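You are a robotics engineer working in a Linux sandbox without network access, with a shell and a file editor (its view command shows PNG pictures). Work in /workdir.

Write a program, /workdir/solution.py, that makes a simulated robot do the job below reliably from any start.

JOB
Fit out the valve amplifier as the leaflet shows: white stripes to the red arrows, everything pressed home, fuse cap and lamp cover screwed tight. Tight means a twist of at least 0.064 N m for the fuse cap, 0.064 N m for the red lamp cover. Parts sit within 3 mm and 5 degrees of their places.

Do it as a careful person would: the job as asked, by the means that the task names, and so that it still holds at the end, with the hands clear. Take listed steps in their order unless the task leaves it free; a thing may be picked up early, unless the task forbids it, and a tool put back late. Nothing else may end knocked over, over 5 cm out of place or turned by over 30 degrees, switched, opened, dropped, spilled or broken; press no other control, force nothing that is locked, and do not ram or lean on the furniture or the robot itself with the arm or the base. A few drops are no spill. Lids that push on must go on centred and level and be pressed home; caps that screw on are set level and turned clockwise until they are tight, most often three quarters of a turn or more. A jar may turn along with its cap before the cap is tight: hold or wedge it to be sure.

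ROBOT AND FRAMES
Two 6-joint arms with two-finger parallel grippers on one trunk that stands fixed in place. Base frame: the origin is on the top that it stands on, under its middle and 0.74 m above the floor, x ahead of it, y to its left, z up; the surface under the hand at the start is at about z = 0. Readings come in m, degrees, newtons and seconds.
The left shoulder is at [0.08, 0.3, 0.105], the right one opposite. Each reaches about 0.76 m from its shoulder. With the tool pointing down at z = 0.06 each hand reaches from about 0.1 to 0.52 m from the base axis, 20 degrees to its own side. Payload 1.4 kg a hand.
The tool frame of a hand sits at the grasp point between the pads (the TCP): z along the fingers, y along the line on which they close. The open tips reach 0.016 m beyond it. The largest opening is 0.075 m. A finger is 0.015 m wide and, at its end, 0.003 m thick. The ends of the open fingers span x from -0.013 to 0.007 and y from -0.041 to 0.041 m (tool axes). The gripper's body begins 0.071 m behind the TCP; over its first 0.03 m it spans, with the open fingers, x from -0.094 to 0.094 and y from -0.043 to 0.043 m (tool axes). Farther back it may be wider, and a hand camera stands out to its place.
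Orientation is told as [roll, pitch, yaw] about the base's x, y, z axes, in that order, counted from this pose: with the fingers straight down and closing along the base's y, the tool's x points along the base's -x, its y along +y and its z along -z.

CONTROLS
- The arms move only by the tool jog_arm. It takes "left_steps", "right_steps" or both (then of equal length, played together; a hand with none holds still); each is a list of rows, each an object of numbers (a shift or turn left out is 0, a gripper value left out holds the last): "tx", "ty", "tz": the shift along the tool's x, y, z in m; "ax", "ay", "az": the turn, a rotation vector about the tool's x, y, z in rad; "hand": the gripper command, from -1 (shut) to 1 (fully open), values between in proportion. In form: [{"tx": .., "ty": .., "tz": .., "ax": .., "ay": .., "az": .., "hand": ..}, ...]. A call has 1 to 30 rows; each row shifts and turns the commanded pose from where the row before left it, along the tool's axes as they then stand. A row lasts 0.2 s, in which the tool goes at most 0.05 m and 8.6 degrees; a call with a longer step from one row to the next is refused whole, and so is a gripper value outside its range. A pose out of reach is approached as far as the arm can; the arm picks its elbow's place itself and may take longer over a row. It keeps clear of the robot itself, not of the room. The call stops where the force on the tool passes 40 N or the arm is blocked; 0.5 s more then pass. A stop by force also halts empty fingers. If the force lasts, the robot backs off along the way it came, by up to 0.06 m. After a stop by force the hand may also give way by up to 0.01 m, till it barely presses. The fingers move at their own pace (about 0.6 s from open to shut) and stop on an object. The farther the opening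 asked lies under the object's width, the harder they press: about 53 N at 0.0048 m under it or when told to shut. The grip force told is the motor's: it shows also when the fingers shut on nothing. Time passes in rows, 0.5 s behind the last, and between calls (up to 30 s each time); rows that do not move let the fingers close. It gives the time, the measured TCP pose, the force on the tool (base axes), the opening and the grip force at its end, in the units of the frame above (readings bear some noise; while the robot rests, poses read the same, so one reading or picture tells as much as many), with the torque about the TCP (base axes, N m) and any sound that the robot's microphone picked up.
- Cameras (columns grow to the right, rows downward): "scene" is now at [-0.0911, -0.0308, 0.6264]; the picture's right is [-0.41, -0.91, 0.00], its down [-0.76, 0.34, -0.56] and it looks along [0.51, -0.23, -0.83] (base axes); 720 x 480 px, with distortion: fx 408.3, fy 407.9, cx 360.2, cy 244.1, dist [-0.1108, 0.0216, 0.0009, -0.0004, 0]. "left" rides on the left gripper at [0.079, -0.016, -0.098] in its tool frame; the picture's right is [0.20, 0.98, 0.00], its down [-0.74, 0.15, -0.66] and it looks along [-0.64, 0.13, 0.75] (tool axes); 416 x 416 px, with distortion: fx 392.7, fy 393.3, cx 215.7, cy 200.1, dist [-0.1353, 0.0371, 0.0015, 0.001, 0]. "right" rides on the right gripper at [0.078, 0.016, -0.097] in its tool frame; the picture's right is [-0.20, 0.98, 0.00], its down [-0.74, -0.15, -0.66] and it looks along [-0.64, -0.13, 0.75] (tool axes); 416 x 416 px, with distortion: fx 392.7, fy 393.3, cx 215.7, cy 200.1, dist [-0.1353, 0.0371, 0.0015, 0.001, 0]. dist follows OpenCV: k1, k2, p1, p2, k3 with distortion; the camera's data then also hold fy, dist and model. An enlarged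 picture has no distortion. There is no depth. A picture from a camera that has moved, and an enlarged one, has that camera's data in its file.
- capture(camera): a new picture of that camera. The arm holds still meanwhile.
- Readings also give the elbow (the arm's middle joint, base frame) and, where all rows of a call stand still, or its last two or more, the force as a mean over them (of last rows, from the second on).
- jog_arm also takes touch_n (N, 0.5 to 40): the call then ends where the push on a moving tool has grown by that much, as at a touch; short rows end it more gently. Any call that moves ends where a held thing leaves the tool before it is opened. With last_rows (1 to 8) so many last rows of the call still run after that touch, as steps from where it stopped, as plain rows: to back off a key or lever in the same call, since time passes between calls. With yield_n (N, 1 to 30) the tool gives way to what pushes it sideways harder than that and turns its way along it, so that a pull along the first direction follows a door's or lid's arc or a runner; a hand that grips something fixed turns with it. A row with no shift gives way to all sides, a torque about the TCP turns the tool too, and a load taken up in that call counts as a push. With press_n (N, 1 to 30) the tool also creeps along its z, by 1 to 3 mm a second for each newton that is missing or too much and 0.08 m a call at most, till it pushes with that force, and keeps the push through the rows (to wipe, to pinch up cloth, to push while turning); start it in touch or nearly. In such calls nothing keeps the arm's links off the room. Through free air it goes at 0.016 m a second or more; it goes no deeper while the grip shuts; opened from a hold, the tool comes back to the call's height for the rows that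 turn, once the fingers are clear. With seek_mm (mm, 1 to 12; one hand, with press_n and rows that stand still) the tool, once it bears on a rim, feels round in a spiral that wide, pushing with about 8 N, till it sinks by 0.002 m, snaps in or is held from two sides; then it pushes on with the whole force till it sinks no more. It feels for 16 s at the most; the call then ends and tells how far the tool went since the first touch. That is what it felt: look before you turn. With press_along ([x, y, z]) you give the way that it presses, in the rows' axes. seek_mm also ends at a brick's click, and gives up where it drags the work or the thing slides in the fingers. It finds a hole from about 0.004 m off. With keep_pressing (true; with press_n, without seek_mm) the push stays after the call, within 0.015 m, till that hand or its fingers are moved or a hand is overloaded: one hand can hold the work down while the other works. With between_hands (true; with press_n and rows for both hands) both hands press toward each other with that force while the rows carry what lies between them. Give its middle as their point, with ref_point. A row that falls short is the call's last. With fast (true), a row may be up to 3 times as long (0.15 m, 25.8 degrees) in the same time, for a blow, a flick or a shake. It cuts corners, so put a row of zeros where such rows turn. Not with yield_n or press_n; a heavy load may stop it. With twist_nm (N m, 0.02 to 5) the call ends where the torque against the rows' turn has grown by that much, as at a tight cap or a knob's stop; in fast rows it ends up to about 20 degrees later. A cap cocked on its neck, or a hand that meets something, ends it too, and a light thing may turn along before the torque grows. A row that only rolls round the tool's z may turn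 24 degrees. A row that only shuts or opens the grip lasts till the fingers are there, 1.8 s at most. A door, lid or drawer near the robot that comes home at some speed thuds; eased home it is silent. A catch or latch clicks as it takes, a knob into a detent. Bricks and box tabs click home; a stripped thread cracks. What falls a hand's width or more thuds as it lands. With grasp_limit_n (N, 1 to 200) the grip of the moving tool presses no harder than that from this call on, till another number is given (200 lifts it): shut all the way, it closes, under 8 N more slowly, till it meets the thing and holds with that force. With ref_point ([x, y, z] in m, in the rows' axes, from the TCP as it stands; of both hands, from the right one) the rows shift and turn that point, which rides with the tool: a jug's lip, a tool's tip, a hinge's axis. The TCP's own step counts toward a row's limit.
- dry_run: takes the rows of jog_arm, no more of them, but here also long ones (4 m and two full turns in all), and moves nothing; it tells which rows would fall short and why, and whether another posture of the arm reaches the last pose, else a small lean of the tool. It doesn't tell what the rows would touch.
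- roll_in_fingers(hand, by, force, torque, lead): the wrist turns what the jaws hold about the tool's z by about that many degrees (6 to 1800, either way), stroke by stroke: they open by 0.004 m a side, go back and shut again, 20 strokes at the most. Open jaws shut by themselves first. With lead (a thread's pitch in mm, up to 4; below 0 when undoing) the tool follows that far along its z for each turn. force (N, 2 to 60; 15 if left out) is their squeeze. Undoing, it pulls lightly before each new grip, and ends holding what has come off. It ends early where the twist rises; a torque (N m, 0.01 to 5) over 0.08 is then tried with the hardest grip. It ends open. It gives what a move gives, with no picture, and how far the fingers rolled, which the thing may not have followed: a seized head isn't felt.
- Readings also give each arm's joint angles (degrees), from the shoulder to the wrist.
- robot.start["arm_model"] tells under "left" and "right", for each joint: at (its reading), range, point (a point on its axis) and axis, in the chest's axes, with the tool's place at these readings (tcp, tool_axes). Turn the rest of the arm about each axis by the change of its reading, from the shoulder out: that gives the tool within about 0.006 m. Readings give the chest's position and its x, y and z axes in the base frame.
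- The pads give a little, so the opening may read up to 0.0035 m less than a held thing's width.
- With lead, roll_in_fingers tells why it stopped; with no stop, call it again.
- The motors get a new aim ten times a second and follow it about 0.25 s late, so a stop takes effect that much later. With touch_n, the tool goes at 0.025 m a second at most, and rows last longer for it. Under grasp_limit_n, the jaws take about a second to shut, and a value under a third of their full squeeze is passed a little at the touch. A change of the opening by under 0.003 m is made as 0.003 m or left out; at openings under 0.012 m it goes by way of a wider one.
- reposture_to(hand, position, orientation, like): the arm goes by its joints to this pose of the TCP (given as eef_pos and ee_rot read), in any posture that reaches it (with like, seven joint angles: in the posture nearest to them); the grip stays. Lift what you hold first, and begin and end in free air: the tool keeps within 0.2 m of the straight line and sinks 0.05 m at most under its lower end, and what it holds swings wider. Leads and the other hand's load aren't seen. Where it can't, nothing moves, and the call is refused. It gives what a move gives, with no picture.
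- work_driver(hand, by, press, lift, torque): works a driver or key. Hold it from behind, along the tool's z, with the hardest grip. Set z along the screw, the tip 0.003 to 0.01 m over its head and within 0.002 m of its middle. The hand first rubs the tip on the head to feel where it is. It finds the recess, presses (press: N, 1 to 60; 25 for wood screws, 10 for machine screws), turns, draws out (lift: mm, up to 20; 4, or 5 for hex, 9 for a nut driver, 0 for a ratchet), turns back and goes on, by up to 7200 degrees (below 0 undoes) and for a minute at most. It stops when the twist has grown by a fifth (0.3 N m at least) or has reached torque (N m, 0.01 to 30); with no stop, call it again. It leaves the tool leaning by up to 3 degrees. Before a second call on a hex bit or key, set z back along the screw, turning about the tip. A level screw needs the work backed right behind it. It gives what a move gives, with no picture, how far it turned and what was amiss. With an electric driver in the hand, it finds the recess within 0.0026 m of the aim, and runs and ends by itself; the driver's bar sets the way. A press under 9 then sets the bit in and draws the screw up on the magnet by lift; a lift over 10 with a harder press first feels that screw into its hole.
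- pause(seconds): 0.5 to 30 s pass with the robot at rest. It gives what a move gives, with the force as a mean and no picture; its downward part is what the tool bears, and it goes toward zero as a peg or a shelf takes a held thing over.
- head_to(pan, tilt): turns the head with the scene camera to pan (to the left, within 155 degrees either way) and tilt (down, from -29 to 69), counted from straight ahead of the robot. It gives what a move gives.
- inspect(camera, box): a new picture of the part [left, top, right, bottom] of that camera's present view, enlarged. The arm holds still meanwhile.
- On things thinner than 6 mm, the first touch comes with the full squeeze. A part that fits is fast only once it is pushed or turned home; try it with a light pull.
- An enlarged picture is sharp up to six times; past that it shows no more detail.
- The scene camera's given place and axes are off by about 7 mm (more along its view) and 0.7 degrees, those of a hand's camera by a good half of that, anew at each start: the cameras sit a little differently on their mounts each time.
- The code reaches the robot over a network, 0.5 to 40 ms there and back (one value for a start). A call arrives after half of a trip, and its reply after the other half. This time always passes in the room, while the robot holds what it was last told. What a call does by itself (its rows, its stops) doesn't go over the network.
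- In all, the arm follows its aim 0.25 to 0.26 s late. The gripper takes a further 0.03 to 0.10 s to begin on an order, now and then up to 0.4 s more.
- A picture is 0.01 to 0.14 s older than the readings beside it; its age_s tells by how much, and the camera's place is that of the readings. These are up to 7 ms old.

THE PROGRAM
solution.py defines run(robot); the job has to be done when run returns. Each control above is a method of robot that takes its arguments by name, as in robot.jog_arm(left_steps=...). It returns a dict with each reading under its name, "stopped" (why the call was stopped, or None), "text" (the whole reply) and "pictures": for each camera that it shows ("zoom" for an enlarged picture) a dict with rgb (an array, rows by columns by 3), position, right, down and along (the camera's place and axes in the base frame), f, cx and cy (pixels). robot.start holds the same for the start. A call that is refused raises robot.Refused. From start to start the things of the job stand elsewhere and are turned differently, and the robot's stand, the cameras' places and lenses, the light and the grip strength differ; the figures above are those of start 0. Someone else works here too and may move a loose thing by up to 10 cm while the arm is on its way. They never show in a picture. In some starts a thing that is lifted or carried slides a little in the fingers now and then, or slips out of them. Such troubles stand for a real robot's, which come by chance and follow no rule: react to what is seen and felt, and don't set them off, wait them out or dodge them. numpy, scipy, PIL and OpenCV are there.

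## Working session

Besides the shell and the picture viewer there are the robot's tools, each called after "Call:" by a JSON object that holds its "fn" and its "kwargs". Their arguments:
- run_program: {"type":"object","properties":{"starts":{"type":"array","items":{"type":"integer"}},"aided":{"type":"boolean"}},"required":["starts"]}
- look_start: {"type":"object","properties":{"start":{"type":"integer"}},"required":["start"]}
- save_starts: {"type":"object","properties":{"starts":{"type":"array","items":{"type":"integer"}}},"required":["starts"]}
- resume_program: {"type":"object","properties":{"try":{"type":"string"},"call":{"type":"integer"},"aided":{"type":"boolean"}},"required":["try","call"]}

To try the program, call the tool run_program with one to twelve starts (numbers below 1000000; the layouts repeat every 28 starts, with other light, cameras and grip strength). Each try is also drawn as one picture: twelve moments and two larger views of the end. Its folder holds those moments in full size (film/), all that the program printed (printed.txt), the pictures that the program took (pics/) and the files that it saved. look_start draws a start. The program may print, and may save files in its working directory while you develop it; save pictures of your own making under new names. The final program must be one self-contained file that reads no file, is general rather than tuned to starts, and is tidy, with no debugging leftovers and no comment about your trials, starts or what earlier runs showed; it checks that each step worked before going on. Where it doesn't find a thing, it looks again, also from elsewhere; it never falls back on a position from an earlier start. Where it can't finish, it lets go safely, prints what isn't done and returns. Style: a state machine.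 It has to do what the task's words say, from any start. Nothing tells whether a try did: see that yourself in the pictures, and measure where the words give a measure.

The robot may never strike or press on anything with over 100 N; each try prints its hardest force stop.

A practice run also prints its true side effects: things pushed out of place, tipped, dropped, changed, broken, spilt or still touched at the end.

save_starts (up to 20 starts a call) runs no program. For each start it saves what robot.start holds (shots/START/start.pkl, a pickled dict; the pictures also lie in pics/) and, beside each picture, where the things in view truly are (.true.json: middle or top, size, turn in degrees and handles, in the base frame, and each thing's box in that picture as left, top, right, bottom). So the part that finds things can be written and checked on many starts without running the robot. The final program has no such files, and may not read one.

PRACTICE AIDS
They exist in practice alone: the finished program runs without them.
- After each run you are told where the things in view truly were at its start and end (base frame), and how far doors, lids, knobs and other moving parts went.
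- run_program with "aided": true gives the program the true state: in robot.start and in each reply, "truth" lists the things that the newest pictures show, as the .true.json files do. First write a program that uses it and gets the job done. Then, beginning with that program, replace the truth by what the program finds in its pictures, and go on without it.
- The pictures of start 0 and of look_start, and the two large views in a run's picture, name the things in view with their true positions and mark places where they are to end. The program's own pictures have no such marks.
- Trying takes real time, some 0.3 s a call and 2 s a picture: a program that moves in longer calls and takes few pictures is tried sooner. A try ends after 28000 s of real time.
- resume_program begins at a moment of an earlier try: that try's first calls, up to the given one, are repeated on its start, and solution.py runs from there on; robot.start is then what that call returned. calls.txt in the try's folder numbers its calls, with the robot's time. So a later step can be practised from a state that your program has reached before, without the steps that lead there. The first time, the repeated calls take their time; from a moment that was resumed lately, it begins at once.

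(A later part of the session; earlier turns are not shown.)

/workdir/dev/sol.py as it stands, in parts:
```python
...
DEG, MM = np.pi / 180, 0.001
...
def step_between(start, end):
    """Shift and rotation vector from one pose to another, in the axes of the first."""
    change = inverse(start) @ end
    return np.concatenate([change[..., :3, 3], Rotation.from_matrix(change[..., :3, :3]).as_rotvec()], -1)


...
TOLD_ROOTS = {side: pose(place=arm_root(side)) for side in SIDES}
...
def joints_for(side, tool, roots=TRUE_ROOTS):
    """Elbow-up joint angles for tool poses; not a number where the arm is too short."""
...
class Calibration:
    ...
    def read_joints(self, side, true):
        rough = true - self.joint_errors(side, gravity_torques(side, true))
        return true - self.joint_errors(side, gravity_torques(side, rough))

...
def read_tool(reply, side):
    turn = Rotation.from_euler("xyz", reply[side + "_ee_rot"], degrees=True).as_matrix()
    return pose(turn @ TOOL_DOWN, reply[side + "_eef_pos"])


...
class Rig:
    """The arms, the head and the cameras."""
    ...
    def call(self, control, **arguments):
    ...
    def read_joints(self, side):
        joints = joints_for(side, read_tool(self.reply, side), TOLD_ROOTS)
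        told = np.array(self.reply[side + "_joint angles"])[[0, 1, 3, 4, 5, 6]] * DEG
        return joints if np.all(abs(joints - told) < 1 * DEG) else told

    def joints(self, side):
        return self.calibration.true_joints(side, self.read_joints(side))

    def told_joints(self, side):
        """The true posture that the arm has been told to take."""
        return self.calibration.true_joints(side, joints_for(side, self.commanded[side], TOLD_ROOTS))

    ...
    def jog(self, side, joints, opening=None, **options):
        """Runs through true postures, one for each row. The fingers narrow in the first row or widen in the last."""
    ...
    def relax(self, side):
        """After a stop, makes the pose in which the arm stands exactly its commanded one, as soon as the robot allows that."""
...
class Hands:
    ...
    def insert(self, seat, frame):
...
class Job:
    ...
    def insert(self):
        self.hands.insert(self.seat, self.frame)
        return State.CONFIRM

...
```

```bash
cd /workdir; cat src/10_geometry.py; cat src/80_eyes.py
```

```text
"""Fits out the valve amplifier in the order of its leaflet."""
import contextlib
import copy
import enum
import functools
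import itertools
from dataclasses import dataclass, field

import cv2
import numpy as np
from scipy.ndimage import minimum_filter1d
from scipy.sparse.csgraph import dijkstra
from scipy.spatial import ConvexHull
from scipy.spatial.transform import Rotation

# ----------------------------------------------------------------------------
# Geometry and kinematics (metres and radians; poses are 4 x 4 matrices)
# ----------------------------------------------------------------------------

DEG, MM = np.pi / 180, 0.001
UP = np.array([0.0, 0.0, 1.0])
TOOL_DOWN = np.diag([-1.0, 1.0, -1.0])
SIDES = {"left": 1, "right": -1}
JOINT_LOW = np.array([-148, -88, 2, -88, 2, -118]) * DEG
JOINT_HIGH = np.array([173, 118, 175, 88, 178, 118]) * DEG
SHOULDER_OFFSET, UPPER_ARM, FOREARM, WRIST_DROP = 0.02, 0.264, (0.245, 0.0, 0.06), 0.074
WRIST_TO_TCP = np.array([-0.044, 0.0, -0.1663])


class Trouble(Exception):
    """A step has not worked."""


class Astray(Trouble):
    """An arm has not kept to its way."""


class Mistaken(Trouble):
    """A part is not where or as it was thought to be."""


class Stuck(Trouble):
    """A part has held against a pull and been let go."""


def axis_turn(axis, angle):
    """Rotation matrices about the x, y or z axis (0, 1, 2) for one angle or an array of them."""
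    angle = np.asarray(angle, float)
    i, j = (axis + 1) % 3, (axis + 2) % 3
    turn = np.zeros(angle.shape + (3, 3))
    turn[..., axis, axis] = 1
    turn[..., i, i] = turn[..., j, j] = np.cos(angle)
    turn[..., j, i] = np.sin(angle)
    turn[..., i, j] = -turn[..., j, i]
    return turn


def pose(turn=np.eye(3), place=(0.0, 0.0, 0.0)):
    turn, place = np.asarray(turn), np.asarray(place)
    result = np.zeros(np.broadcast_shapes(turn.shape[:-2], place.shape[:-1]) + (4, 4))
    result[..., :3, :3], result[..., :3, 3], result[..., 3, 3] = turn, place, 1
    return result


def spun(angle):
    return pose(axis_turn(2, angle))


def flat_pose(x, y, yaw, z=0.0):
    return pose(axis_turn(2, yaw), (x, y, z))


def inverse(frame):
    back = np.swapaxes(frame[..., :3, :3], -1, -2)
    return pose(back, -(back @ frame[..., :3, 3:])[..., 0])


def apply(frame, points):
    return np.asarray(points, float) @ np.swapaxes(frame[..., :3, :3], -1, -2) + (
        frame[..., None, :3, 3] if frame.ndim > 2 else frame[:3, 3])


def shifted(frame, shift):
    return pose(frame[..., :3, :3], frame[..., :3, 3] + shift)


def from_step(step):
    """The pose made by a shift and a rotation vector."""
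    return pose(cv2.Rodrigues(np.asarray(step[3:], float))[0], step[:3])


def step_between(start, end):
    """Shift and rotation vector from one pose to another, in the axes of the first."""
    change = inverse(start) @ end
    return np.concatenate([change[..., :3, 3], Rotation.from_matrix(change[..., :3, :3]).as_rotvec()], -1)


def unit(vector):
    return vector / np.maximum(np.linalg.norm(vector, axis=-1, keepdims=True), 1e-12)


def wrap(angle):
    return (angle + np.pi) % (2 * np.pi) - np.pi


def heading(vector):
    return np.arctan2(vector[..., 1], vector[..., 0])


def along_axis(axis, place, hint=UP):
    """A pose whose z is the axis and whose x lies toward the hint."""
    z = unit(np.asarray(axis, float))
    if abs(z @ unit(np.asarray(hint, float))) > 0.99:
        hint = np.eye(3)[np.argmin(abs(z))]
    x = unit(hint - z * (z @ hint))
    return pose(np.column_stack([x, np.cross(z, x), z]), place)


def circle(count):
    """Level unit vectors, evenly spread."""
    angles = np.arange(count) * 2 * np.pi / count
    return np.column_stack([np.cos(angles), np.sin(angles), 0 * angles])


def other_side(side):
    return "left" if side == "right" else "right"


def arm_root(side):
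    return np.array([0.06, 0.3 * SIDES[side], 0.105])


# Where the robot reckons that its arms stand, and where they truly do; the calibration keeps the latter up to date.
TOLD_ROOTS = {side: pose(place=arm_root(side)) for side in SIDES}
TRUE_ROOTS = dict(TOLD_ROOTS)


def link_frames(side, joints, roots=TRUE_ROOTS):
    """Frames of the upper arm, forearm, wrist, wrist's end and tool."""
    sign, q = SIDES[side], np.moveaxis(np.asarray(joints), -1, 0)
    turn = roots[side][:3, :3] @ axis_turn(2, -sign * q[0])
    place = roots[side][:3, 3] + turn[..., 0] * SHOULDER_OFFSET
    frames = []
    for bend, link in ((q[1], (0, 0, UPPER_ARM)), (q[2] - np.pi / 2, FOREARM), (q[3] - np.pi / 2, (0, 0, -WRIST_DROP))):
        turn = turn @ axis_turn(1, bend)
        frames.append(pose(turn, place))
        place = place + turn @ np.array(link)
    turn = turn @ axis_turn(0, sign * (q[4] - np.pi / 2))
    frames.append(pose(turn, place))
    turn = turn @ axis_turn(2, sign * q[5])
    return frames + [pose(turn @ TOOL_DOWN, place + turn @ WRIST_TO_TCP)]


def tool_pose(side, joints, roots=TRUE_ROOTS):
    return link_frames(side, joints, roots)[-1]


def joints_for(side, tool, roots=TRUE_ROOTS):
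    """Elbow-up joint angles for tool poses; not a number where the arm is too short."""
    sign, tool = SIDES[side], inverse(roots[side]) @ tool
    turn = tool[..., :3, :3] @ TOOL_DOWN
    wrist = tool[..., :3, 3] - turn @ WRIST_TO_TCP
    swing = heading(wrist)
    rest = axis_turn(2, -swing) @ turn
    pitch = np.arctan2(rest[..., 0, 2], rest[..., 2, 2])
    out = np.hypot(wrist[..., 0], wrist[..., 1]) - SHOULDER_OFFSET + WRIST_DROP * np.sin(pitch)
    up = wrist[..., 2] + WRIST_DROP * np.cos(pitch)
    fore = np.linalg.norm(FOREARM)
    cosine = (out ** 2 + up ** 2 - UPPER_ARM ** 2 - fore ** 2) / (2 * UPPER_ARM * fore)
    bend = np.arccos(np.where(abs(cosine) <= 1, cosine, np.nan))
    shoulder = np.arctan2(out, up) - np.arctan2(fore * np.sin(bend), UPPER_ARM + fore * cosine)
    elbow = bend + np.arctan2(FOREARM[2], FOREARM[0])
    return np.stack([-sign * swing, shoulder, elbow, pitch + np.pi - shoulder - elbow,
                     np.pi / 2 - sign * np.arcsin(np.clip(rest[..., 1, 2], -1, 1)),
                     sign * np.arctan2(rest[..., 1, 0], rest[..., 1, 1])], -1)


def wrist_room(joints):
    """How far the wrist is from coming over the first joint's axis, where the arm loses its way."""
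    q = np.moveaxis(np.asarray(joints), -1, 0)
    return (SHOULDER_OFFSET + UPPER_ARM * np.sin(q[1]) + FOREARM[0] * np.sin(q[1] + q[2]) - FOREARM[2] * np.cos(q[1] + q[2])
            + WRIST_DROP * np.sin(q[1] + q[2] + q[3]) - 0.04)


def joint_margin(joints):
    """How far a posture is from the joints' ends and from the stretched or sideways-locked arm."""
    low = np.maximum(JOINT_LOW, np.array([-148, -88, 30, -88, 12, -118]) * DEG)
    high = np.minimum(JOINT_HIGH, np.array([173, 118, 175, 88, 168, 118]) * DEG)
    return np.nan_to_num(np.minimum(joints - low, high - joints).min(-1), nan=-1.0)


def gravity_torques(side, joints):
    """Rough torque of the arm's own weight about each joint."""
    upper, fore, wrist, end, tool = link_frames(side, joints)
    places = [frame[:3, 3] for frame in (upper, fore, wrist, end)]
    masses = [(1.3, (places[0] + places[1]) / 2), (1.0, (places[1] + places[2]) / 2),
              (0.8, (places[2] + places[3]) / 2), (0.75, places[3] + 0.07 * tool[:3, 2])]
    axes = [upper[:3, 1]] * 3 + [end[:3, 0] * SIDES[side]]
    torques = np.zeros(6)
    for k, (place, axis) in enumerate(zip(places, axes)):
        lever = sum(mass * (centre - place) for mass, centre in masses[k:])
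        torques[k + 1] = 9.81 * (lever[0] * axis[1] - lever[1] * axis[0])
    return torques


def slopes(function, point, size=1e-5):
    """Value and Jacobian of a function, by differences."""
    value = function(point)
    return value, np.stack([(function(point + size * e) - value) / size for e in np.eye(len(point))], -1)



# ----------------------------------------------------------------------------
# Moving the arms about, and looking
# ----------------------------------------------------------------------------

class Arms:
    """Moves one arm at a time among all that is known, with the other one parked."""

    def __init__(self, rig, bench):
        self.rig, self.bench = rig, bench
        self.side, self.held, self.grip = "right", None, None
        self.unexplored = [box(bench.site, (-0.2, -0.6, -0.1), (0.5, 0.6, 0.11))]

    def router(self, side, opening):
        on_tool, other = hand_spheres(side, opening), other_side(side)
        if self.held and side == self.side:
            spheres = self.held.spheres()
            on_tool = np.vstack([on_tool, np.column_stack([apply(self.grip, spheres[:, :3]), spheres[:, 3]])])
        return Router(side, self.bench.obstacles([self.held]) + self.unexplored + idle_arm(other, self.rig.joints(other)), on_tool)

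    def move(self, side, goal, opening=None, tries=3):
        router = self.router(side, min(self.rig.width(side), opening or FULL_OPENING))
        rows = router.rows(router.route(self.rig.joints(side), goal))
        self.rig.calibration.local[side] = 0.0
        try:
            self.rig.jog(side, rows, opening, fast=True)
        except Astray:
            if tries == 1:
                raise
            self.get_clear(side)
            self.move(side, goal, opening, tries - 1)
        self.rig.relax(side)

    def get_clear(self, side):
        """Takes a hand that the robot has held back a little way off from the robot's own body."""
        rig, ways = self.rig, unit(circle(12) + np.array([0.2, 0.8, 2.0])[:, None, None] * UP).reshape(-1, 3)
        joints = joints_for(side, shifted(rig.tool(side), 0.03 * ways))
        joints = joints[joint_margin(joints) > 0]
        if len(joints) and own_arm_gaps(side, rig.joints(side))[0] < 0.02:
            solid, wrist, own = self.router(side, rig.width(side)).all_gaps(joints)
            best = np.argmax(np.minimum(own, 0.04) + 3 * np.minimum(np.minimum(solid, wrist), 0.008))
            with contextlib.suppress(Astray):
                rig.jog(side, np.linspace(rig.joints(side), joints[best], 4)[1:])
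            rig.relax(side)

    def park(self, side):
        if sweep(self.rig.joints(side), PARK) > 1:
            self.move(side, PARK)

    def park_both(self):
        for side in (self.side, other_side(self.side)):
            self.park(side)

    def can_reach(self, goal):
        try:
            self.router(self.side, self.rig.width(self.side)).route(self.rig.joints(self.side), goal)
        except Trouble:
            return False
        return True

    def travel(self, side, goal, opening=None):
        self.park(other_side(side))
        self.side = side
        self.move(side, goal, opening)

    def follow(self):
        """Brings the held part's pose up to date; returns the tool's."""
        tool = self.rig.tool(self.side)
        self.held.frame = tool @ self.grip
        return tool

    def views(self, side, point, distances):
        """Postures in which the hand's camera looks at a point from clear air, and its poses there."""
        swing, slope, roll, distance = (grid.ravel() for grid in np.meshgrid(
            heading(circle(18)), np.array([5, 20, 35, 48]) * DEG, heading(circle(18)), distances))
        turns = axis_turn(2, swing) @ axis_turn(1, slope) @ axis_turn(2, roll) @ TOOL_DOWN
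        cameras = pose(turns, point + distance[:, None] * (0.12 * turns[..., 1] - turns[..., 2]))
        joints = joints_for(side, cameras @ inverse(self.rig.calibration.mount(side)))
        good = np.flatnonzero(joint_margin(joints) > 6 * DEG)
        router = self.router(side, self.rig.width(side)) if self.held else empty_hand(side, FULL_OPENING, self.bench.obstacles() + self.unexplored)
        good = good[router.gaps(joints[good]) > 0.025]
        return joints[good], cameras[good]


class Eyes:
    """Keeps the bench and the calibration up to date from pictures."""

    def __init__(self, rig, bench, arms):
        self.rig, self.bench, self.arms = rig, bench, arms
        self.gains = {camera: np.ones(3) for camera in rig.lenses}
        self.unseen = np.zeros((0, 3))

    def screens(self, camera, without=(), fixtures=None):
        rig, solids = self.rig, list(self.bench.fixtures() if fixtures is None else fixtures)
        solids += [solid for part in self.bench.parts if part.sure and part not in without for solid in part.solids()]
        solids += [solid for side in SIDES for solid in arm_solids(side, rig.joints(side))[:1 if side == camera else None]]
        fingers = [corners for side in SIDES for corners in finger_corners(rig.tool(side), rig.width(side))]
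        return Screens([solid.corners() for solid in solids] + fingers)

    def sight(self, picture, without=(), fixtures=None):
        screens = self.screens(picture.camera, without, fixtures)
        gains = white_balance(picture, self.bench.site, screens)
        if gains is not None:
            self.gains[picture.camera] = gains
        return Sight(picture, self.gains[picture.camera], screens)

    def register(self, picture, reach):
        """Takes in the marks of the chassis that a picture shows; returns how many."""
        return self.rig.calibration.take_in(picture, self.screens(picture.camera), reach)

    # Calibrating

    def look_at_chassis(self):
        self.rig.turn_head(self.bench.chassis[:3, 3])
        return self.rig.look_closely("scene", apply(self.bench.chassis, [(x, y, DECK_Z) for x in (-0.09, 0.09) for y in (-0.17, 0.17)]))

    def check_chassis(self):
        """Sees whether the chassis has been pushed."""
        if self.rig.calibration.seek_chassis(self.look_at_chassis(), self.screens("scene")):
            self.bench.push_chassis(self.rig.calibration.chassis)

    def calibrate(self):
        rig, bench = self.rig, self.bench
        if not self.register(self.look_at_chassis(), 0.025):
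            raise Trouble("the chassis does not show clearly")
        for side in SIDES:
            bench.move_chassis(rig.calibration.chassis)
            self.calibrate_arm(side)
        rig.calibration.fix_chassis()
        bench.move_chassis(rig.calibration.chassis)

    def calibrate_arm(self, side):
        """Looks at the chassis in postures that differ as much as they can."""
        rig, used, pictures, good = self.rig, [], [], 0
        for y in (0.1, -0.1, 0.05, -0.05, 0.0, 0.1, -0.1, 0.05, -0.05):
            joints, cameras = self.arms.views(side, apply(self.bench.chassis, (0, y + 0.03 * SIDES[side], DECK_Z)), (0.22, 0.28, 0.36))
            if len(joints) and good < 5:
                novelty = np.min([np.minimum(abs(joints - before)[:, 3:], 50 * DEG).sum(1) for before in used], 0) if used else 0
                best = np.argmin(8 * cameras[:, 2, 3] + 4 * cameras[:, 2, 2] + sweep(joints, rig.joints(side)) / 10 - novelty / (30 * DEG))
                used.append(joints[best])
                self.arms.travel(side, joints[best], FULL_OPENING)
                pictures.append(rig.look(side))
                good += self.register(pictures[-1], 0.025) > 0
        self.arms.park(side)
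        rig.calibration.take_in_fingertips(pictures + [rig.look(side)], rig.width(side))
        if good < 2:
            raise Trouble(f"the {side} hand's camera does not find the chassis")

    # Finding parts

    def survey(self):
        """Goes over the whole mat with the head's camera."""
        rig, bench, wide, tiles = self.rig, self.bench, [], []
        for y in (-0.39, -0.165, 0.51, 0.285, 0.06):
            wide.append(rig.turn_head(apply(bench.site, (0, y, 0))))
            for x in (-0.23, 0, 0.24):
                tile = rig.look_closely("scene", apply(bench.site, [(x + u, y + v, 0.02) for u in (-0.12, 0.12) for v in (-0.113, 0.113)]), 0.05)
                if tile:
                    self.register(tile, 0.012)
                    tiles.append(tile)
        rig.calibration.head_moved()
        for picture in wide + tiles:
            rig.calibration.locate(picture)
        sights = [self.sight(picture, fixtures=bench.fixtures()[:-4]) for picture in wide + tiles]
        bench.rack = fit_outline(sights, bench.rack, board_outline(RACK_HALF, RACK_TOP), "wood")
        bench.tray = fit_outline(sights, bench.tray, board_outline(TRAY_HALF, TRAY_TOP), "wood")
        bench.leaflet = fit_outline(sights, bench.leaflet, leaflet_outline, "pale")
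        sights, screens = sights[len(wide):], self.screens("scene")
        for sight in sights:
            sight.screens = screens
        self.find_rack(max(sights, key=lambda sight: len(rack_holes(sight, bench.rack)[0])), 0.02)
        self.arms.unexplored, self.unseen = [], bench.ground_cells()
        self.take_stock(sights)

    def take_stock(self, sights):
        """Adds the missing parts that show to the bench, in the place of doubtful ones, and strikes off the ground that was seen."""
        bench = self.bench
        bench.parts = [part for part in bench.parts if part.sure or not any(sight.sees(part.middle) for sight in sights)]
        fuse = find_fuse(sights, bench) if bench.missing(FUSE) else None
        bench.parts += [fuse] if fuse else []
        kinds = KINDS
        while kinds:
            found = [part for part in find_parts(sights, bench, list(filter(bench.missing, kinds)))
                     if not any(overlap(part, other) or overlap(other, part) for other in bench.parts)]
            bench.parts += found
            kinds = [kind for kind in KINDS if any(part.kind is kind and part.sure for part in found)]
        ranked = sorted((part for part in bench.parts if not part.suspect), key=lambda part: -part.quality - part.handled)
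        spare = [part for kind in KINDS for part in [part for part in ranked if part.kind is kind][kind.count:]]
        bench.parts = [part for part in bench.parts if part not in spare]
        for sight in sights:
            pixels = sight.picture.project(self.unseen)
            bare = (sight.share(pixels, COLOURS.index("ground")) > 0.6) | (sight.picture.camera != "scene")
            self.unseen = self.unseen[~(bare & sight.picture.holds(pixels, 25) & sight.sees(self.unseen))]

    def review(self, picture, chosen=None):
        """Measures the loose parts that a hand's picture shows whole, gives up those that are gone, and takes in new ones."""
        sight = self.sight(picture)
        for part in self.bench.loose():
            sight.screens = self.screens(picture.camera, [part])
            whole = sight.sees(part.corners() + 0.002 * UP).mean() > 0.8 and picture.scale_at(part.middle) < 0.0009
            if part is chosen or whole and not part.examined and not part.in_rack:
                met = (seek_near if part is chosen else refit)(sight, self.bench, part)
                part.quality = max(met, part.quality)
                if met < DOUBTFUL * part.kind.least:
                    self.give_up(part)
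        if chosen in self.bench.parts:
            self.bench.parts = [part for part in self.bench.parts if part is chosen or part.handled or not overlap(chosen, part)]
        sight.screens = self.screens(picture.camera)
        self.take_stock([sight])

    def give_up(self, part):
        """Strikes a part off the bench and marks the ground round it to be searched."""
        self.bench.parts.remove(part)
        self.bench.has_lost |= part.handled and beside(self.bench.deck, DECK_HALF, part.middle) < 0.03
        cells = self.bench.ground_cells()
        far = np.linalg.norm((self.unseen - part.middle)[:, :2], axis=1) >= 0.13
        self.unseen = np.vstack([self.unseen[far], cells[np.linalg.norm((cells - part.middle)[:, :2], axis=1) < 0.13]])

    def search(self):
        """Looks with a hand's camera at the likeliest ground not yet seen; returns whether there was any."""
        rig, bench = self.rig, self.bench
        sure = [solid for part in bench.parts if part.sure for solid in part.solids()]
        while len(self.unseen):
            weights = bench.chance_of_parts(self.unseen) * (gaps(sure, self.unseen[:, None], 0.006, floor=False) > 0)
            for part in bench.parts:
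                weights += (not part.sure) * 5 * (np.linalg.norm(self.unseen - part.middle, axis=1) < 0.025)
            apart = np.linalg.norm(self.unseen[:, None] - self.unseen, axis=-1)
            centre = np.argmax((apart < 0.07) @ weights)
            if weights[apart[centre] < 0.07].sum() < 2:
                break
            target, near, choices = self.unseen[centre], apart[centre] < 0.16, []
            screens = Screens([solid.corners() for solid in bench.fixtures() + sure])
            for side in SIDES:
                joints, cameras = self.arms.views(side, target, (0.24, 0.32))
                effort = sweep(joints, rig.joints(side)) / 60 + 0.1 * (side != self.arms.side)
                for index in np.argsort(effort + cameras[:, 2, 2])[:120:2]:
                    pixels = rig.lenses[side].project(self.unseen[near], cameras[index])
                    shows = rig.lenses[side].holds(pixels, 30) & (pixels[:, 1] < 280) & ~screens.hide(cameras[index, :3, 3], self.unseen[near])
                    choices.append((weights[near] @ shows * np.exp(-effort[index]), side, joints[index]))
            gain, side, joints = max(choices, key=lambda choice: choice[0], default=(0, None, None))
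            if gain > 1:
                self.arms.travel(side, joints, FULL_OPENING)
                picture = rig.look(side)
                self.register(picture, 0.008)
                self.review(picture)
                self.unseen = self.unseen[np.linalg.norm(self.unseen - target, axis=1) > 0.02]
                return True
            self.unseen = self.unseen[apart[centre] > 0.04]
        return False

    # Looking at the rack

    def find_rack(self, sight, doubt):
        """Measures the rack, which may be off by so much; returns whether enough of its holes show."""
        holes, pixels = rack_holes(sight, self.bench.rack)
        rack = self.rig.calibration.take_in_rack(sight.picture, self.bench.rack, holes, pixels, doubt) if len(holes) > 1 else None
        if rack is not None:
            self.bench.move_rack(rack)
        return rack is not None

    def look_at_rack(self, posture):
        """Measures the rack from above, past the held part, with the arm near to the posture in which it is to work there."""
        rig, arms, side = self.rig, self.arms, self.arms.side
        holes = apply(self.bench.rack, np.insert(RACK_HOLES, 2, RACK_TOP + 0.002, axis=1))
        joints, cameras = arms.views(side, holes.mean(0), (0.24, 0.3))
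        mount = rig.calibration.mount(side)
        points = apply(mount @ inverse(cameras), (holes[:, None] + 0.014 * circle(4)).reshape(-1, 3))
        hand = Screens(finger_corners(pose(), rig.width(side)) + [Part(arms.held.kind, arms.grip).corners()])
        lens, screens = rig.lenses[side], Screens([solid.corners() for solid in self.bench.obstacles([arms.held])])
        shows = lens.holds(lens.project(points, mount), 4) & ~hand.hide(mount[:3, 3], points)
        shows = shows.reshape(len(joints), -1, 4).all(-1)
        costs = abs(joints - posture) @ (3, 1, 1, 1, 2, 1) / (30 * DEG)
        near = np.argsort(costs - shows.sum(1))[:30]
        counts = [np.sum(shows[index] & ~screens.hide(cameras[index, :3, 3], holes)) for index in near]
        for index in near[np.argsort(costs[near] - 5 * np.sqrt(counts))][:9:4]:
            if arms.can_reach(joints[index]):
                arms.travel(side, joints[index])
                arms.follow()
                if self.find_rack(self.sight(self.look_with_hand()), 0.008):
                    return

    # Looking at one part

    def look_with_hand(self):
        picture = self.rig.look(self.arms.side)
        self.register(picture, 0.008)
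        return picture

    def look_at(self, part):
        """A sight of a part through the hand's camera, enlarged if the part is small."""
        sight = self.sight(self.look_with_hand(), [part])
        picture = self.rig.look_closely(self.arms.side, part.corners(), 0.018) if part.kind.length < 0.05 else None
        return self.sight(picture, [part]) if picture else sight

    def view(self, part):
        """Brings a hand's camera to a clear view of a part's side, and of its end if that tells which way round it is."""
        rig, choices = self.rig, []
        screens, slant = Screens([solid.corners() for solid in self.bench.obstacles([part])]), 0.6 if part.kind is SHIELD else 0.0
        for side, distances in itertools.product(SIDES, ((0.2, 0.26), (0.33, 0.4))):
            joints, cameras = self.arms.views(side, part.middle, distances)
            facing = unit(cameras[:, :3, 3] - part.middle) @ part.frame[:3, 2]
            costs = sweep(joints, rig.joints(side)) / 15 + (side != self.arms.side) + 4 * np.maximum(abs(abs(facing) - slant), 0.3 - slant / 3)
            for index in np.argsort(costs)[:40]:
                upper_arm = Screens([idle_arm(side, joints[index])[0].corners()])
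                hidden = np.any([some.hide(cameras[index, :3, 3], part.corners() + 0.002 * UP) for some in (screens, upper_arm)], 0).mean()
                choices.append((costs[index] + 10 * hidden + 15 * distances[0], side, joints[index]))
        if choices:
            _, side, joints = sorted(choices, key=lambda choice: choice[0])[min(7 * part.setbacks, len(choices) - 1)]
            self.arms.travel(side, joints, FULL_OPENING)

    def examine(self, part):
        self.view(part)
        self.review(self.look_with_hand(), part)
        if part not in self.bench.parts:
            raise Trouble(f"no {part.kind.name} shows where it was expected")
        part.examined = True

    def check(self, part):
        """Measures a part once more from just short of the hold on it."""
        bench, sight = self.bench, self.look_at(part)
        if part.in_rack:
            self.find_rack(sight, 0.005)
        met = seek_near(sight, bench, part, 0.002)
        if met < DOUBTFUL * part.kind.least and not part.seat and sight.sees(part.corners() + 0.002 * UP).mean() > 0.45:
            part.examined = False
            raise Trouble(f"the {part.kind.name} does not show from above the hold")
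        foot, axis = bench.rested(part)
        if met > part.kind.least and not part.seat:
            part.frame = self.rig.calibration.take_in_level(sight.picture, part.middle, foot[2] + axis[2] * part.kind.length / 2) @ part.frame

    def look_in_hand(self, target=None, level=None):
        """Measures how the part sits between the fingers, with its foot on the level if that is known.

        Returns the sight, which also takes in the target.
        """
        arms, rig, part = self.arms, self.rig, self.arms.held
        arms.follow()
        picture = self.look_with_hand()
        tool = arms.follow()
        if part.kind.length < 0.05:
            picture = rig.look_closely(arms.side, np.vstack([part.corners()] + ([] if target is None else [target])), 0.008) or picture
        sight = self.sight(picture, [part])
        if fit_held(sight, part, tool) < 0.5 * part.kind.least:
            raise Mistaken(f"what the fingers hold does not look like the {part.kind.name}")
        if level is not None:
            ray = part.frame[:3, 3] - sight.eye
            part.frame = shifted(part.frame, ray * np.clip((level - part.frame[2, 3]) / ray[2], -0.015, 0.015))
        if part.kind.stripe:
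            find_stripe(sight, part)
        arms.grip = inverse(tool) @ part.frame
        sight.screens = self.screens(arms.side, fixtures=[])
        return sight

    def find_holder(self, sight, kind, place):
        """Where the foot of a holder on the deck shows."""
        moves = 0.0018 * np.eye(6)[:2]
        frame, met = fit_edges(sight, kind, pose(place=place), place, moves)
        if met < kind.least:
            wider, better = fit_near(sight, kind, pose(place=place), place, moves, np.vstack([1.5 * circle(6), 3 * circle(12)])[:, :2])
            frame, met = (wider, better) if better > max(met + 0.15, kind.least + 0.05) else (frame, met)
        return frame[:3, 3] if met > DOUBTFUL * kind.least else place

    def find_seated(self, part):
        """A part in its seat as the hand's camera shows it from close by, or None where no such part shows."""
        sight = self.look_at(part)
        moves, starts = np.diag([0.001, 0.001, 0.0015, 1.5 * DEG, 1.5 * DEG, 0]), np.vstack([2 * circle(4), -1.5 * UP, 2.5 * UP])
        frame, met = fit_near(sight, part.kind, part.frame, part.frame[:3, 3], moves, starts @ np.eye(3, 6))
        if part.kind.length < 0.05 and met < part.kind.least:
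            tipped, better = fit_tipped(sight, part.kind, part.frame)
            frame, met = (tipped, better) if better > max(met + 0.15, part.kind.least) else (frame, met)
        seen = Part(part.kind, frame)
        if part.kind.stripe:
            find_stripe(sight, seen)
        return seen if met > 0.85 * part.kind.least else None
```

```bash
cd /workdir; cat build.sh; cat dev/w_all.py; cat > dev/w_drift.py <<'E'
import sys; sys.path.insert(0,'/workdir/dev')
from sol import *
np.set_printoptions(precision=2,suppress=True,linewidth=200)
def run(robot):
    rig=Rig(robot); side='right'; rng=np.random.default_rng(1)
    mode=int(round(robot.start['head pan, tilt'][0]*10))%2 if 'head pan, tilt' in robot.start else 0
    import os; mode=int(os.getcwd()[-1])%3
    f=open('log.txt','w')
    A=np.array([0,0,80,60,90,0])*DEG
    def go(q,n=None,**k):
        a=rig.told_joints(side); n=n or int(abs(q-a).max()/(12*DEG))+1
        rig.jog(side,np.linspace(a,q,n+1)[1:],**k)
    def probe(tag):
        go(A+3*DEG,2,fast=True); go(A,3)
        e=step_between(rig.commanded[side],read_tool(rig.reply,side))
        print(tag,'%.0f'%rig.reply['clock'],e[:3]*1000,e[3:]/DEG,(rig.read_joints(side)-joints_for(side,rig.commanded[side],TOLD_ROOTS))/DEG,file=f,flush=True)
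    rig.jog(side,np.linspace(rig.joints(side),np.r_[rig.joints(side)[0],A[1:]],6)[1:],fast=True)
    go(A,fast=True)
    probe('start'); print(rig.reply['text'],file=f)
    print(rig.call('dry_run',right_steps=[{'tz':0.001}])['text'],file=f)
    for k in range(6):
        t=rig.reply['clock']
        while rig.reply['clock']<t+22:
            if mode==0: go(A+rng.uniform(-1,1,6)*np.array([30,10,15,20,40,90])*DEG,fast=True)
            elif mode==1: go(A+rng.uniform(-1,1,6)*1.5*DEG,2)
            else: go(A+np.array([20,10,5,20,30,80])*DEG,fast=True); go(A+np.array([-20,10,-15,0,-30,20])*DEG,fast=True); go(A+np.array([0,0,0,-30,0,-60])*DEG,fast=True)
        probe('m%d'%mode)
    t=rig.reply['clock']; rig.stopped.add(side); rig.relax(side); print('relax took',rig.reply['clock']-t,rig.stopped,file=f)
    probe('resync'); probe('resync')
    r=rig.reply; t=r['clock']
    print(rig.call('reposture_to',hand=side,position=r[side+'_eef_pos'],orientation=r[side+'_ee_rot'],like=r[side+'_joint angles'])['text'][:300],rig.reply['clock']-t,file=f,flush=True)
E
./build.sh dev/w_drift.py
```

```text
#!/bin/bash
# build.sh            -> pure solution.py ;  build.sh dev/xxx.py -> dev wrapper as solution.py
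cd /workdir; cat src/*.py > dev/sol.py
if [ -n "$1" ]; then cp $1 solution.py; else cp dev/sol.py solution.py; fi
import sys; sys.path.insert(0,'/workdir/dev')
from wrap import *
SUB={}
def run(robot):
    n=int(os.getcwd().split('start')[-1])
    sol.MOST_SETBACKS=12 if n in SUB else 25; LIMIT[0]=420 if n in SUB else 3300
    go(harness(robot,steps=SUB.get(n)))
```

Call:
{"fn": "run_program", "kwargs": {"starts": [0,1,2], "aided": true}}

```text
start 0: the program ran to its end; ended at 166 s after 106 calls; force stops 0; side effects: none; picture: runs/045_start0/film.png
truly, at the start (base frame, m): white fuse middle [0.283, -0.529, 0.024], turned -86.0 degrees; pilot bulb middle [0.181, -0.356, 0.013], turned -17.0 degrees; tall valve middle [0.213, -0.066, 0.015], turned 26.0 degrees; tall valve middle [0.15, 0.044, 0.015], turned -47.0 degrees; rectifier valve middle [0.391, 0.041, 0.063], turned -90.0 degrees; blue capacitor middle [0.541, 0.01, 0.017], turned -58.0 degrees; blue capacitor middle [0.465, -0.098, 0.016], turned -145.0 degrees; short valve middle [0.126, -0.209, 0.014], turned -171.0 degrees; short valve middle [0.487, -0.154, 0.014], turned -94.0 degrees; short valve middle [0.475, -0.213, 0.014], turned 36.0 degrees; valve shield middle [0.474, -0.571, 0.025], turned -74.0 degrees; valve shield middle [0.344, -0.703, 0.018], turned -149.0 degrees; valve shield middle [0.166, -0.663, 0.018], turned 175.0 degrees; fuse cap middle [0.609, -0.657, 0.009], turned 76.0 degrees; cream knob middle [0.433, -0.689, 0.009], turned 165.0 degrees; cream knob middle [0.19, -0.559, 0.009], turned -74.0 degrees
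truly, at the end (base frame, m): pilot bulb middle [0.181, -0.356, 0.013], turned -17.0 degrees; tall valve middle [0.213, -0.066, 0.015], turned 26.0 degrees; tall valve middle [0.15, 0.044, 0.015], turned -47.0 degrees; rectifier valve middle [0.391, 0.041, 0.063], turned -90.0 degrees; blue capacitor middle [0.541, 0.01, 0.017], turned -58.0 degrees; blue capacitor middle [0.465, -0.098, 0.016], turned -145.0 degrees; short valve middle [0.126, -0.209, 0.014], turned -171.0 degrees; short valve middle [0.487, -0.154, 0.014], turned -94.0 degrees; short valve middle [0.475, -0.213, 0.014], turned 36.0 degrees; valve shield middle [0.474, -0.571, 0.025], turned -74.0 degrees; valve shield middle [0.166, -0.663, 0.018], turned 175.0 degrees; fuse cap middle [0.609, -0.657, 0.009], turned 76.0 degrees; cream knob middle [0.104, -0.464, 0.009], turned -35.0 degrees; cream knob middle [0.392, -0.563, 0.017], turned 74.0 degrees; red t-shirt middle [0.44, 0.229, 0.028], its own corners (two of the hem, then the upper outer ends) [[0.377, 0.247, 0.002], [0.406, 0.16, 0.002], [0.436, 0.133, 0.001], [0.396, 0.311, 0.001]], the middle of its top edge [0.539, 0.208, 0.002], 20% lying open; amplifier chassis middle [0.345, -0.28, 0.062], turned -90.0 degrees

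start 1: the program ran to its end; ended at 156 s after 167 calls; force stops 0; side effects: none; picture: runs/045_start1/film.png
truly, at the start (base frame, m): white fuse middle [0.268, -0.538, 0.024], turned -90.0 degrees; tall valve middle [0.533, 0.03, 0.015], turned -57.0 degrees; tall valve middle [0.157, 0.087, 0.015], turned -118.0 degrees; rectifier valve middle [0.512, -0.041, 0.018], turned -169.0 degrees; blue capacitor middle [0.347, 0.122, 0.017], turned 86.0 degrees; blue capacitor middle [0.483, -0.178, 0.017], turned -32.0 degrees; short valve middle [0.171, -0.176, 0.014], turned 6.0 degrees; short valve middle [0.122, -0.045, 0.014], turned 176.0 degrees; short valve middle [0.055, -0.114, 0.014], turned -87.0 degrees; valve shield middle [0.58, -0.596, 0.017], turned -179.0 degrees; valve shield middle [0.419, -0.601, 0.026], turned -160.0 degrees; valve shield middle [0.484, -0.266, 0.018], turned 77.0 degrees; fuse cap middle [0.606, -0.634, 0.009], turned 49.0 degrees; red lamp cover middle [0.325, -0.543, 0.016], turned 108.0 degrees; cream knob middle [0.144, -0.321, 0.009], turned 171.0 degrees; cream knob middle [0.329, -0.702, 0.009], turned 132.0 degrees
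truly, at the end (base frame, m): tall valve middle [0.533, 0.03, 0.015], turned -57.0 degrees; tall valve middle [0.157, 0.087, 0.015], turned -118.0 degrees; rectifier valve middle [0.512, -0.041, 0.018], turned -169.0 degrees; blue capacitor middle [0.347, 0.122, 0.017], turned 86.0 degrees; blue capacitor middle [0.483, -0.178, 0.017], turned -32.0 degrees; short valve middle [0.171, -0.176, 0.014], turned 6.0 degrees; short valve middle [0.122, -0.045, 0.014], turned 176.0 degrees; short valve middle [0.055, -0.114, 0.014], turned -87.0 degrees; valve shield middle [0.58, -0.596, 0.017], turned -179.0 degrees; valve shield middle [0.419, -0.601, 0.026], turned -160.0 degrees; valve shield middle [0.484, -0.266, 0.018], turned 77.0 degrees; cream knob middle [0.129, -0.518, 0.009], turned 10.0 degrees; red t-shirt middle [0.44, 0.229, 0.028], its own corners (two of the hem, then the upper outer ends) [[0.377, 0.247, 0.002], [0.406, 0.16, 0.002], [0.436, 0.133, 0.001], [0.396, 0.311, 0.001]], the middle of its top edge [0.539, 0.208, 0.002], 20% lying open; amplifier chassis middle [0.345, -0.28, 0.062], turned -90.0 degrees; amplifier leaflet middle [0.619, -0.28, 0.133], turned -90.0 degrees; valve rack middle [0.36, 0.01, 0.011], turned -90.0 degrees

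start 2: the program crashed; ended at 21 s after 13 calls; force stops 0; side effects: none; picture: runs/045_start2/film.png
truly, at the start (base frame, m): white fuse middle [0.268, -0.188, 0.024], turned -90.0 degrees; pilot bulb middle [0.397, -0.225, 0.021], turned 85.0 degrees; tall valve middle [0.161, 0.404, 0.015], turned 171.0 degrees; tall valve middle [0.391, 0.329, 0.058], turned -90.0 degrees; rectifier valve middle [0.204, 0.466, 0.017], turned 93.0 degrees; blue capacitor middle [0.514, 0.323, 0.017], turned -17.0 degrees; blue capacitor middle [0.47, 0.249, 0.017], turned 152.0 degrees; short valve middle [0.206, 0.201, 0.014], turned -166.0 degrees; short valve middle [0.136, 0.022, 0.014], turned 166.0 degrees; short valve middle [0.573, 0.398, 0.014], turned 95.0 degrees; valve shield middle [0.549, -0.231, 0.018], turned -41.0 degrees; valve shield middle [0.472, -0.112, 0.018], turned -27.0 degrees; valve shield middle [0.049, -0.149, 0.018], turned 138.0 degrees; fuse cap middle [0.145, -0.227, 0.009], turned 176.0 degrees; red lamp cover middle [0.281, -0.217, 0.016], turned 15.0 degrees; cream knob middle [0.439, -0.354, 0.009], turned -171.0 degrees
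truly, at the end (base frame, m): pilot bulb middle [0.397, -0.225, 0.021], turned 85.0 degrees; tall valve middle [0.161, 0.404, 0.015], turned 171.0 degrees; tall valve middle [0.391, 0.329, 0.058], turned -90.0 degrees; rectifier valve middle [0.204, 0.466, 0.017], turned 93.0 degrees; blue capacitor middle [0.514, 0.323, 0.017], turned -17.0 degrees; blue capacitor middle [0.47, 0.249, 0.017], turned 152.0 degrees; short valve middle [0.206, 0.201, 0.014], turned -166.0 degrees; short valve middle [0.136, 0.022, 0.014], turned 166.0 degrees; short valve middle [0.573, 0.398, 0.014], turned 95.0 degrees; valve shield middle [0.549, -0.231, 0.018], turned -41.0 degrees; valve shield middle [0.472, -0.112, 0.018], turned -27.0 degrees; valve shield middle [0.049, -0.149, 0.018], turned 138.0 degrees; fuse cap middle [0.145, -0.227, 0.009], turned 176.0 degrees; red lamp cover middle [0.281, -0.217, 0.016], turned 15.0 degrees; cream knob middle [0.439, -0.354, 0.009], turned -171.0 degrees; cream knob middle [0.176, -0.145, 0.009], turned 11.0 degrees
Traceback (most recent call last):
  File "solution.py", line 26, in run
    else: go(A+np.array([20,10,5,20,30,80])*DEG,fast=True); go(A+np.array([-20,10,-15,0,-30,20])*DEG,fast=True); go(A+np.array([0,0,0,-30,0,-60])*DEG,fast=True)
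                                                            ~~^^^^^^^^^^^^^^^^^^^^^^^^^^^^^^^^^^^^^^^^^^^^^^^^^
  File "solution.py", line 12, in go
    rig.jog(side,np.linspace(a,q,n+1)[1:],**k)
    ~~~~~~~^^^^^^^^^^^^^^^^^^^^^^^^^^^^^^^^^^^
  File "/workdir/dev/sol.py", line 726, in jog
    raise Trouble(f"the {side} arm has stopped: {reply['stopped']}")
sol.Trouble: the right arm has stopped: stopped in row 5 (right hand): the arm was blocked (forearm on something outside); the commanded pose is now the measured one
```

```bash
cd /workdir; for s in 0 1 2; do grep -v "^left\|^chest\|^head\|^truth" runs/045_start$s/log.txt | cut -c1-250; done
```

```text
start 6 [2.87 1.04 1.64] [0.16 0.71 0.2 ] [0.26 0.18 0.22 0.32 0.32 0.4 ]
clock: 5.7
right_eef_pos: [0.4317, -0.2983, 0.258]
right_ee_rot: [0.0, -40.0, -0.2]
right_contact_force: [5.1, 2.2, 5.0]
right_ft_torque: [-0.11, 0.1, -0.01]
right_width: 0.075
right_grasp_force: 0.0
right_joint angles: [0.4, -0.1, 0.0, 80.2, 59.8, 90.3, 0.4]
right_elbow: [0.08, -0.3001, 0.369]
right joints allow a turn about the tool's z of: [120.0, -120.0]
every row is in reach
m0 31 [ 2.1  -0.2   1.85] [ 0.07  0.75 -0.13] [ 0.02  0.41 -0.12  0.47  0.09 -0.12]
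m0 55 [ 1.92 -0.36  2.35] [0.03 0.81 0.05] [-0.06  0.54 -0.22  0.49 -0.01  0.01]
m0 81 [2.99 1.6  2.73] [ 0.14  0.85 -0.06] [0.39 0.37 0.17 0.31 0.39 0.24]
m0 107 [1.97 0.94 2.29] [0.23 0.51 0.05] [0.3  0.23 0.25 0.04 0.42 0.28]
m0 134 [ 3.05 -0.44  3.07] [0.07 0.81 0.18] [-0.07  0.34  0.3   0.17  0.02  0.12]
m0 161 [3.31 0.94 3.95] [0.06 0.59 0.2 ] [ 0.18  0.12  0.84 -0.37  0.17  0.34]
relax took 0.700000000000017 set()
resync 163 [3.39 0.74 2.39] [0.13 0.61 0.05] [ 0.2   0.02  0.66 -0.06  0.26  0.21]
resync 165 [ 2.72 -0.56  3.76] [0.29 0.71 0.13] [ 0.03  0.36  0.41 -0.05  0.31  0.15]
clock: 166.2
right_eef_ 0.799999999999983
start 5 [ 3.51 -0.06  4.53] [ 0.46  0.81 -0.03] [ 0.25  0.34  0.65 -0.17  0.62  0.17]
clock: 5.3
right_eef_pos: [0.4331, -0.2994, 0.2554]
right_ee_rot: [-0.5, -39.9, 0.1]
right_contact_force: [-2.5, 0.6, -2.7]
right_ft_torque: [-0.02, -0.05, -0.04]
right_width: 0.0749
right_grasp_force: 0.1
right_joint angles: [0.4, 0.1, 0.0, 80.5, 59.4, 90.7, 0.2]
right_elbow: [0.0809, -0.3, 0.369]
right joints allow a turn about the tool's z of: [120.0, -120.0]
every row is in reach
m1 30 [3.6  1.04 4.32] [0.23 0.61 0.05] [ 0.32  0.11  0.96 -0.45  0.43  0.29]
m1 54 [ 1.88 -0.26  1.71] [ 0.4   0.41 -0.1 ] [0.19 0.11 0.3  0.01 0.52 0.04]
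m1 78 [3.87 0.54 3.56] [0.12 0.81 0.28] [ 0.13  0.19  0.68 -0.05  0.2   0.38]
m1 102 [ 2.12 -0.36  3.22] [ 0.36  0.61 -0.03] [ 0.13  0.36  0.26 -0.01  0.45  0.08]
m1 126 [ 3.89 -0.56  3.28] [-0.    0.81 -0.1 ] [-0.09  0.16  0.65 -0.   -0.06 -0.17]
m1 150 [0.71 0.03 4.03] [ 0.3   0.61 -0.1 ] [ 0.18  0.74 -0.19  0.07  0.42  0.04]
relax took 0.700000000000017 set()
resync 153 [2.53 0.44 1.55] [0.23 0.71 0.05] [0.2  0.25 0.07 0.39 0.36 0.21]
resync 155 [ 2.76 -0.16  1.35] [0.43 0.71 0.05] [0.2  0.19 0.14 0.39 0.55 0.2 ]
clock: 155.7
right_e 0.6999999999999886
start 5 [2.58 2.04 2.69] [0.33 0.51 0.05] [ 0.56  0.12  0.53 -0.13  0.69  0.48]
clock: 4.7
right_eef_pos: [0.4326, -0.2973, 0.2574]
right_ee_rot: [-0.3, -40.2, 0.0]
right_contact_force: [-4.8, -0.4, -5.0]
right_ft_torque: [-0.01, -0.1, 0.06]
right_width: 0.0751
right_grasp_force: 0.1
right_joint angles: [0.7, -0.1, 0.0, 80.4, 59.5, 90.7, 0.5]
right_elbow: [0.0798, -0.2999, 0.369]
right joints allow a turn about the tool's z of: [120.0, -120.0]
every row is in reach
```

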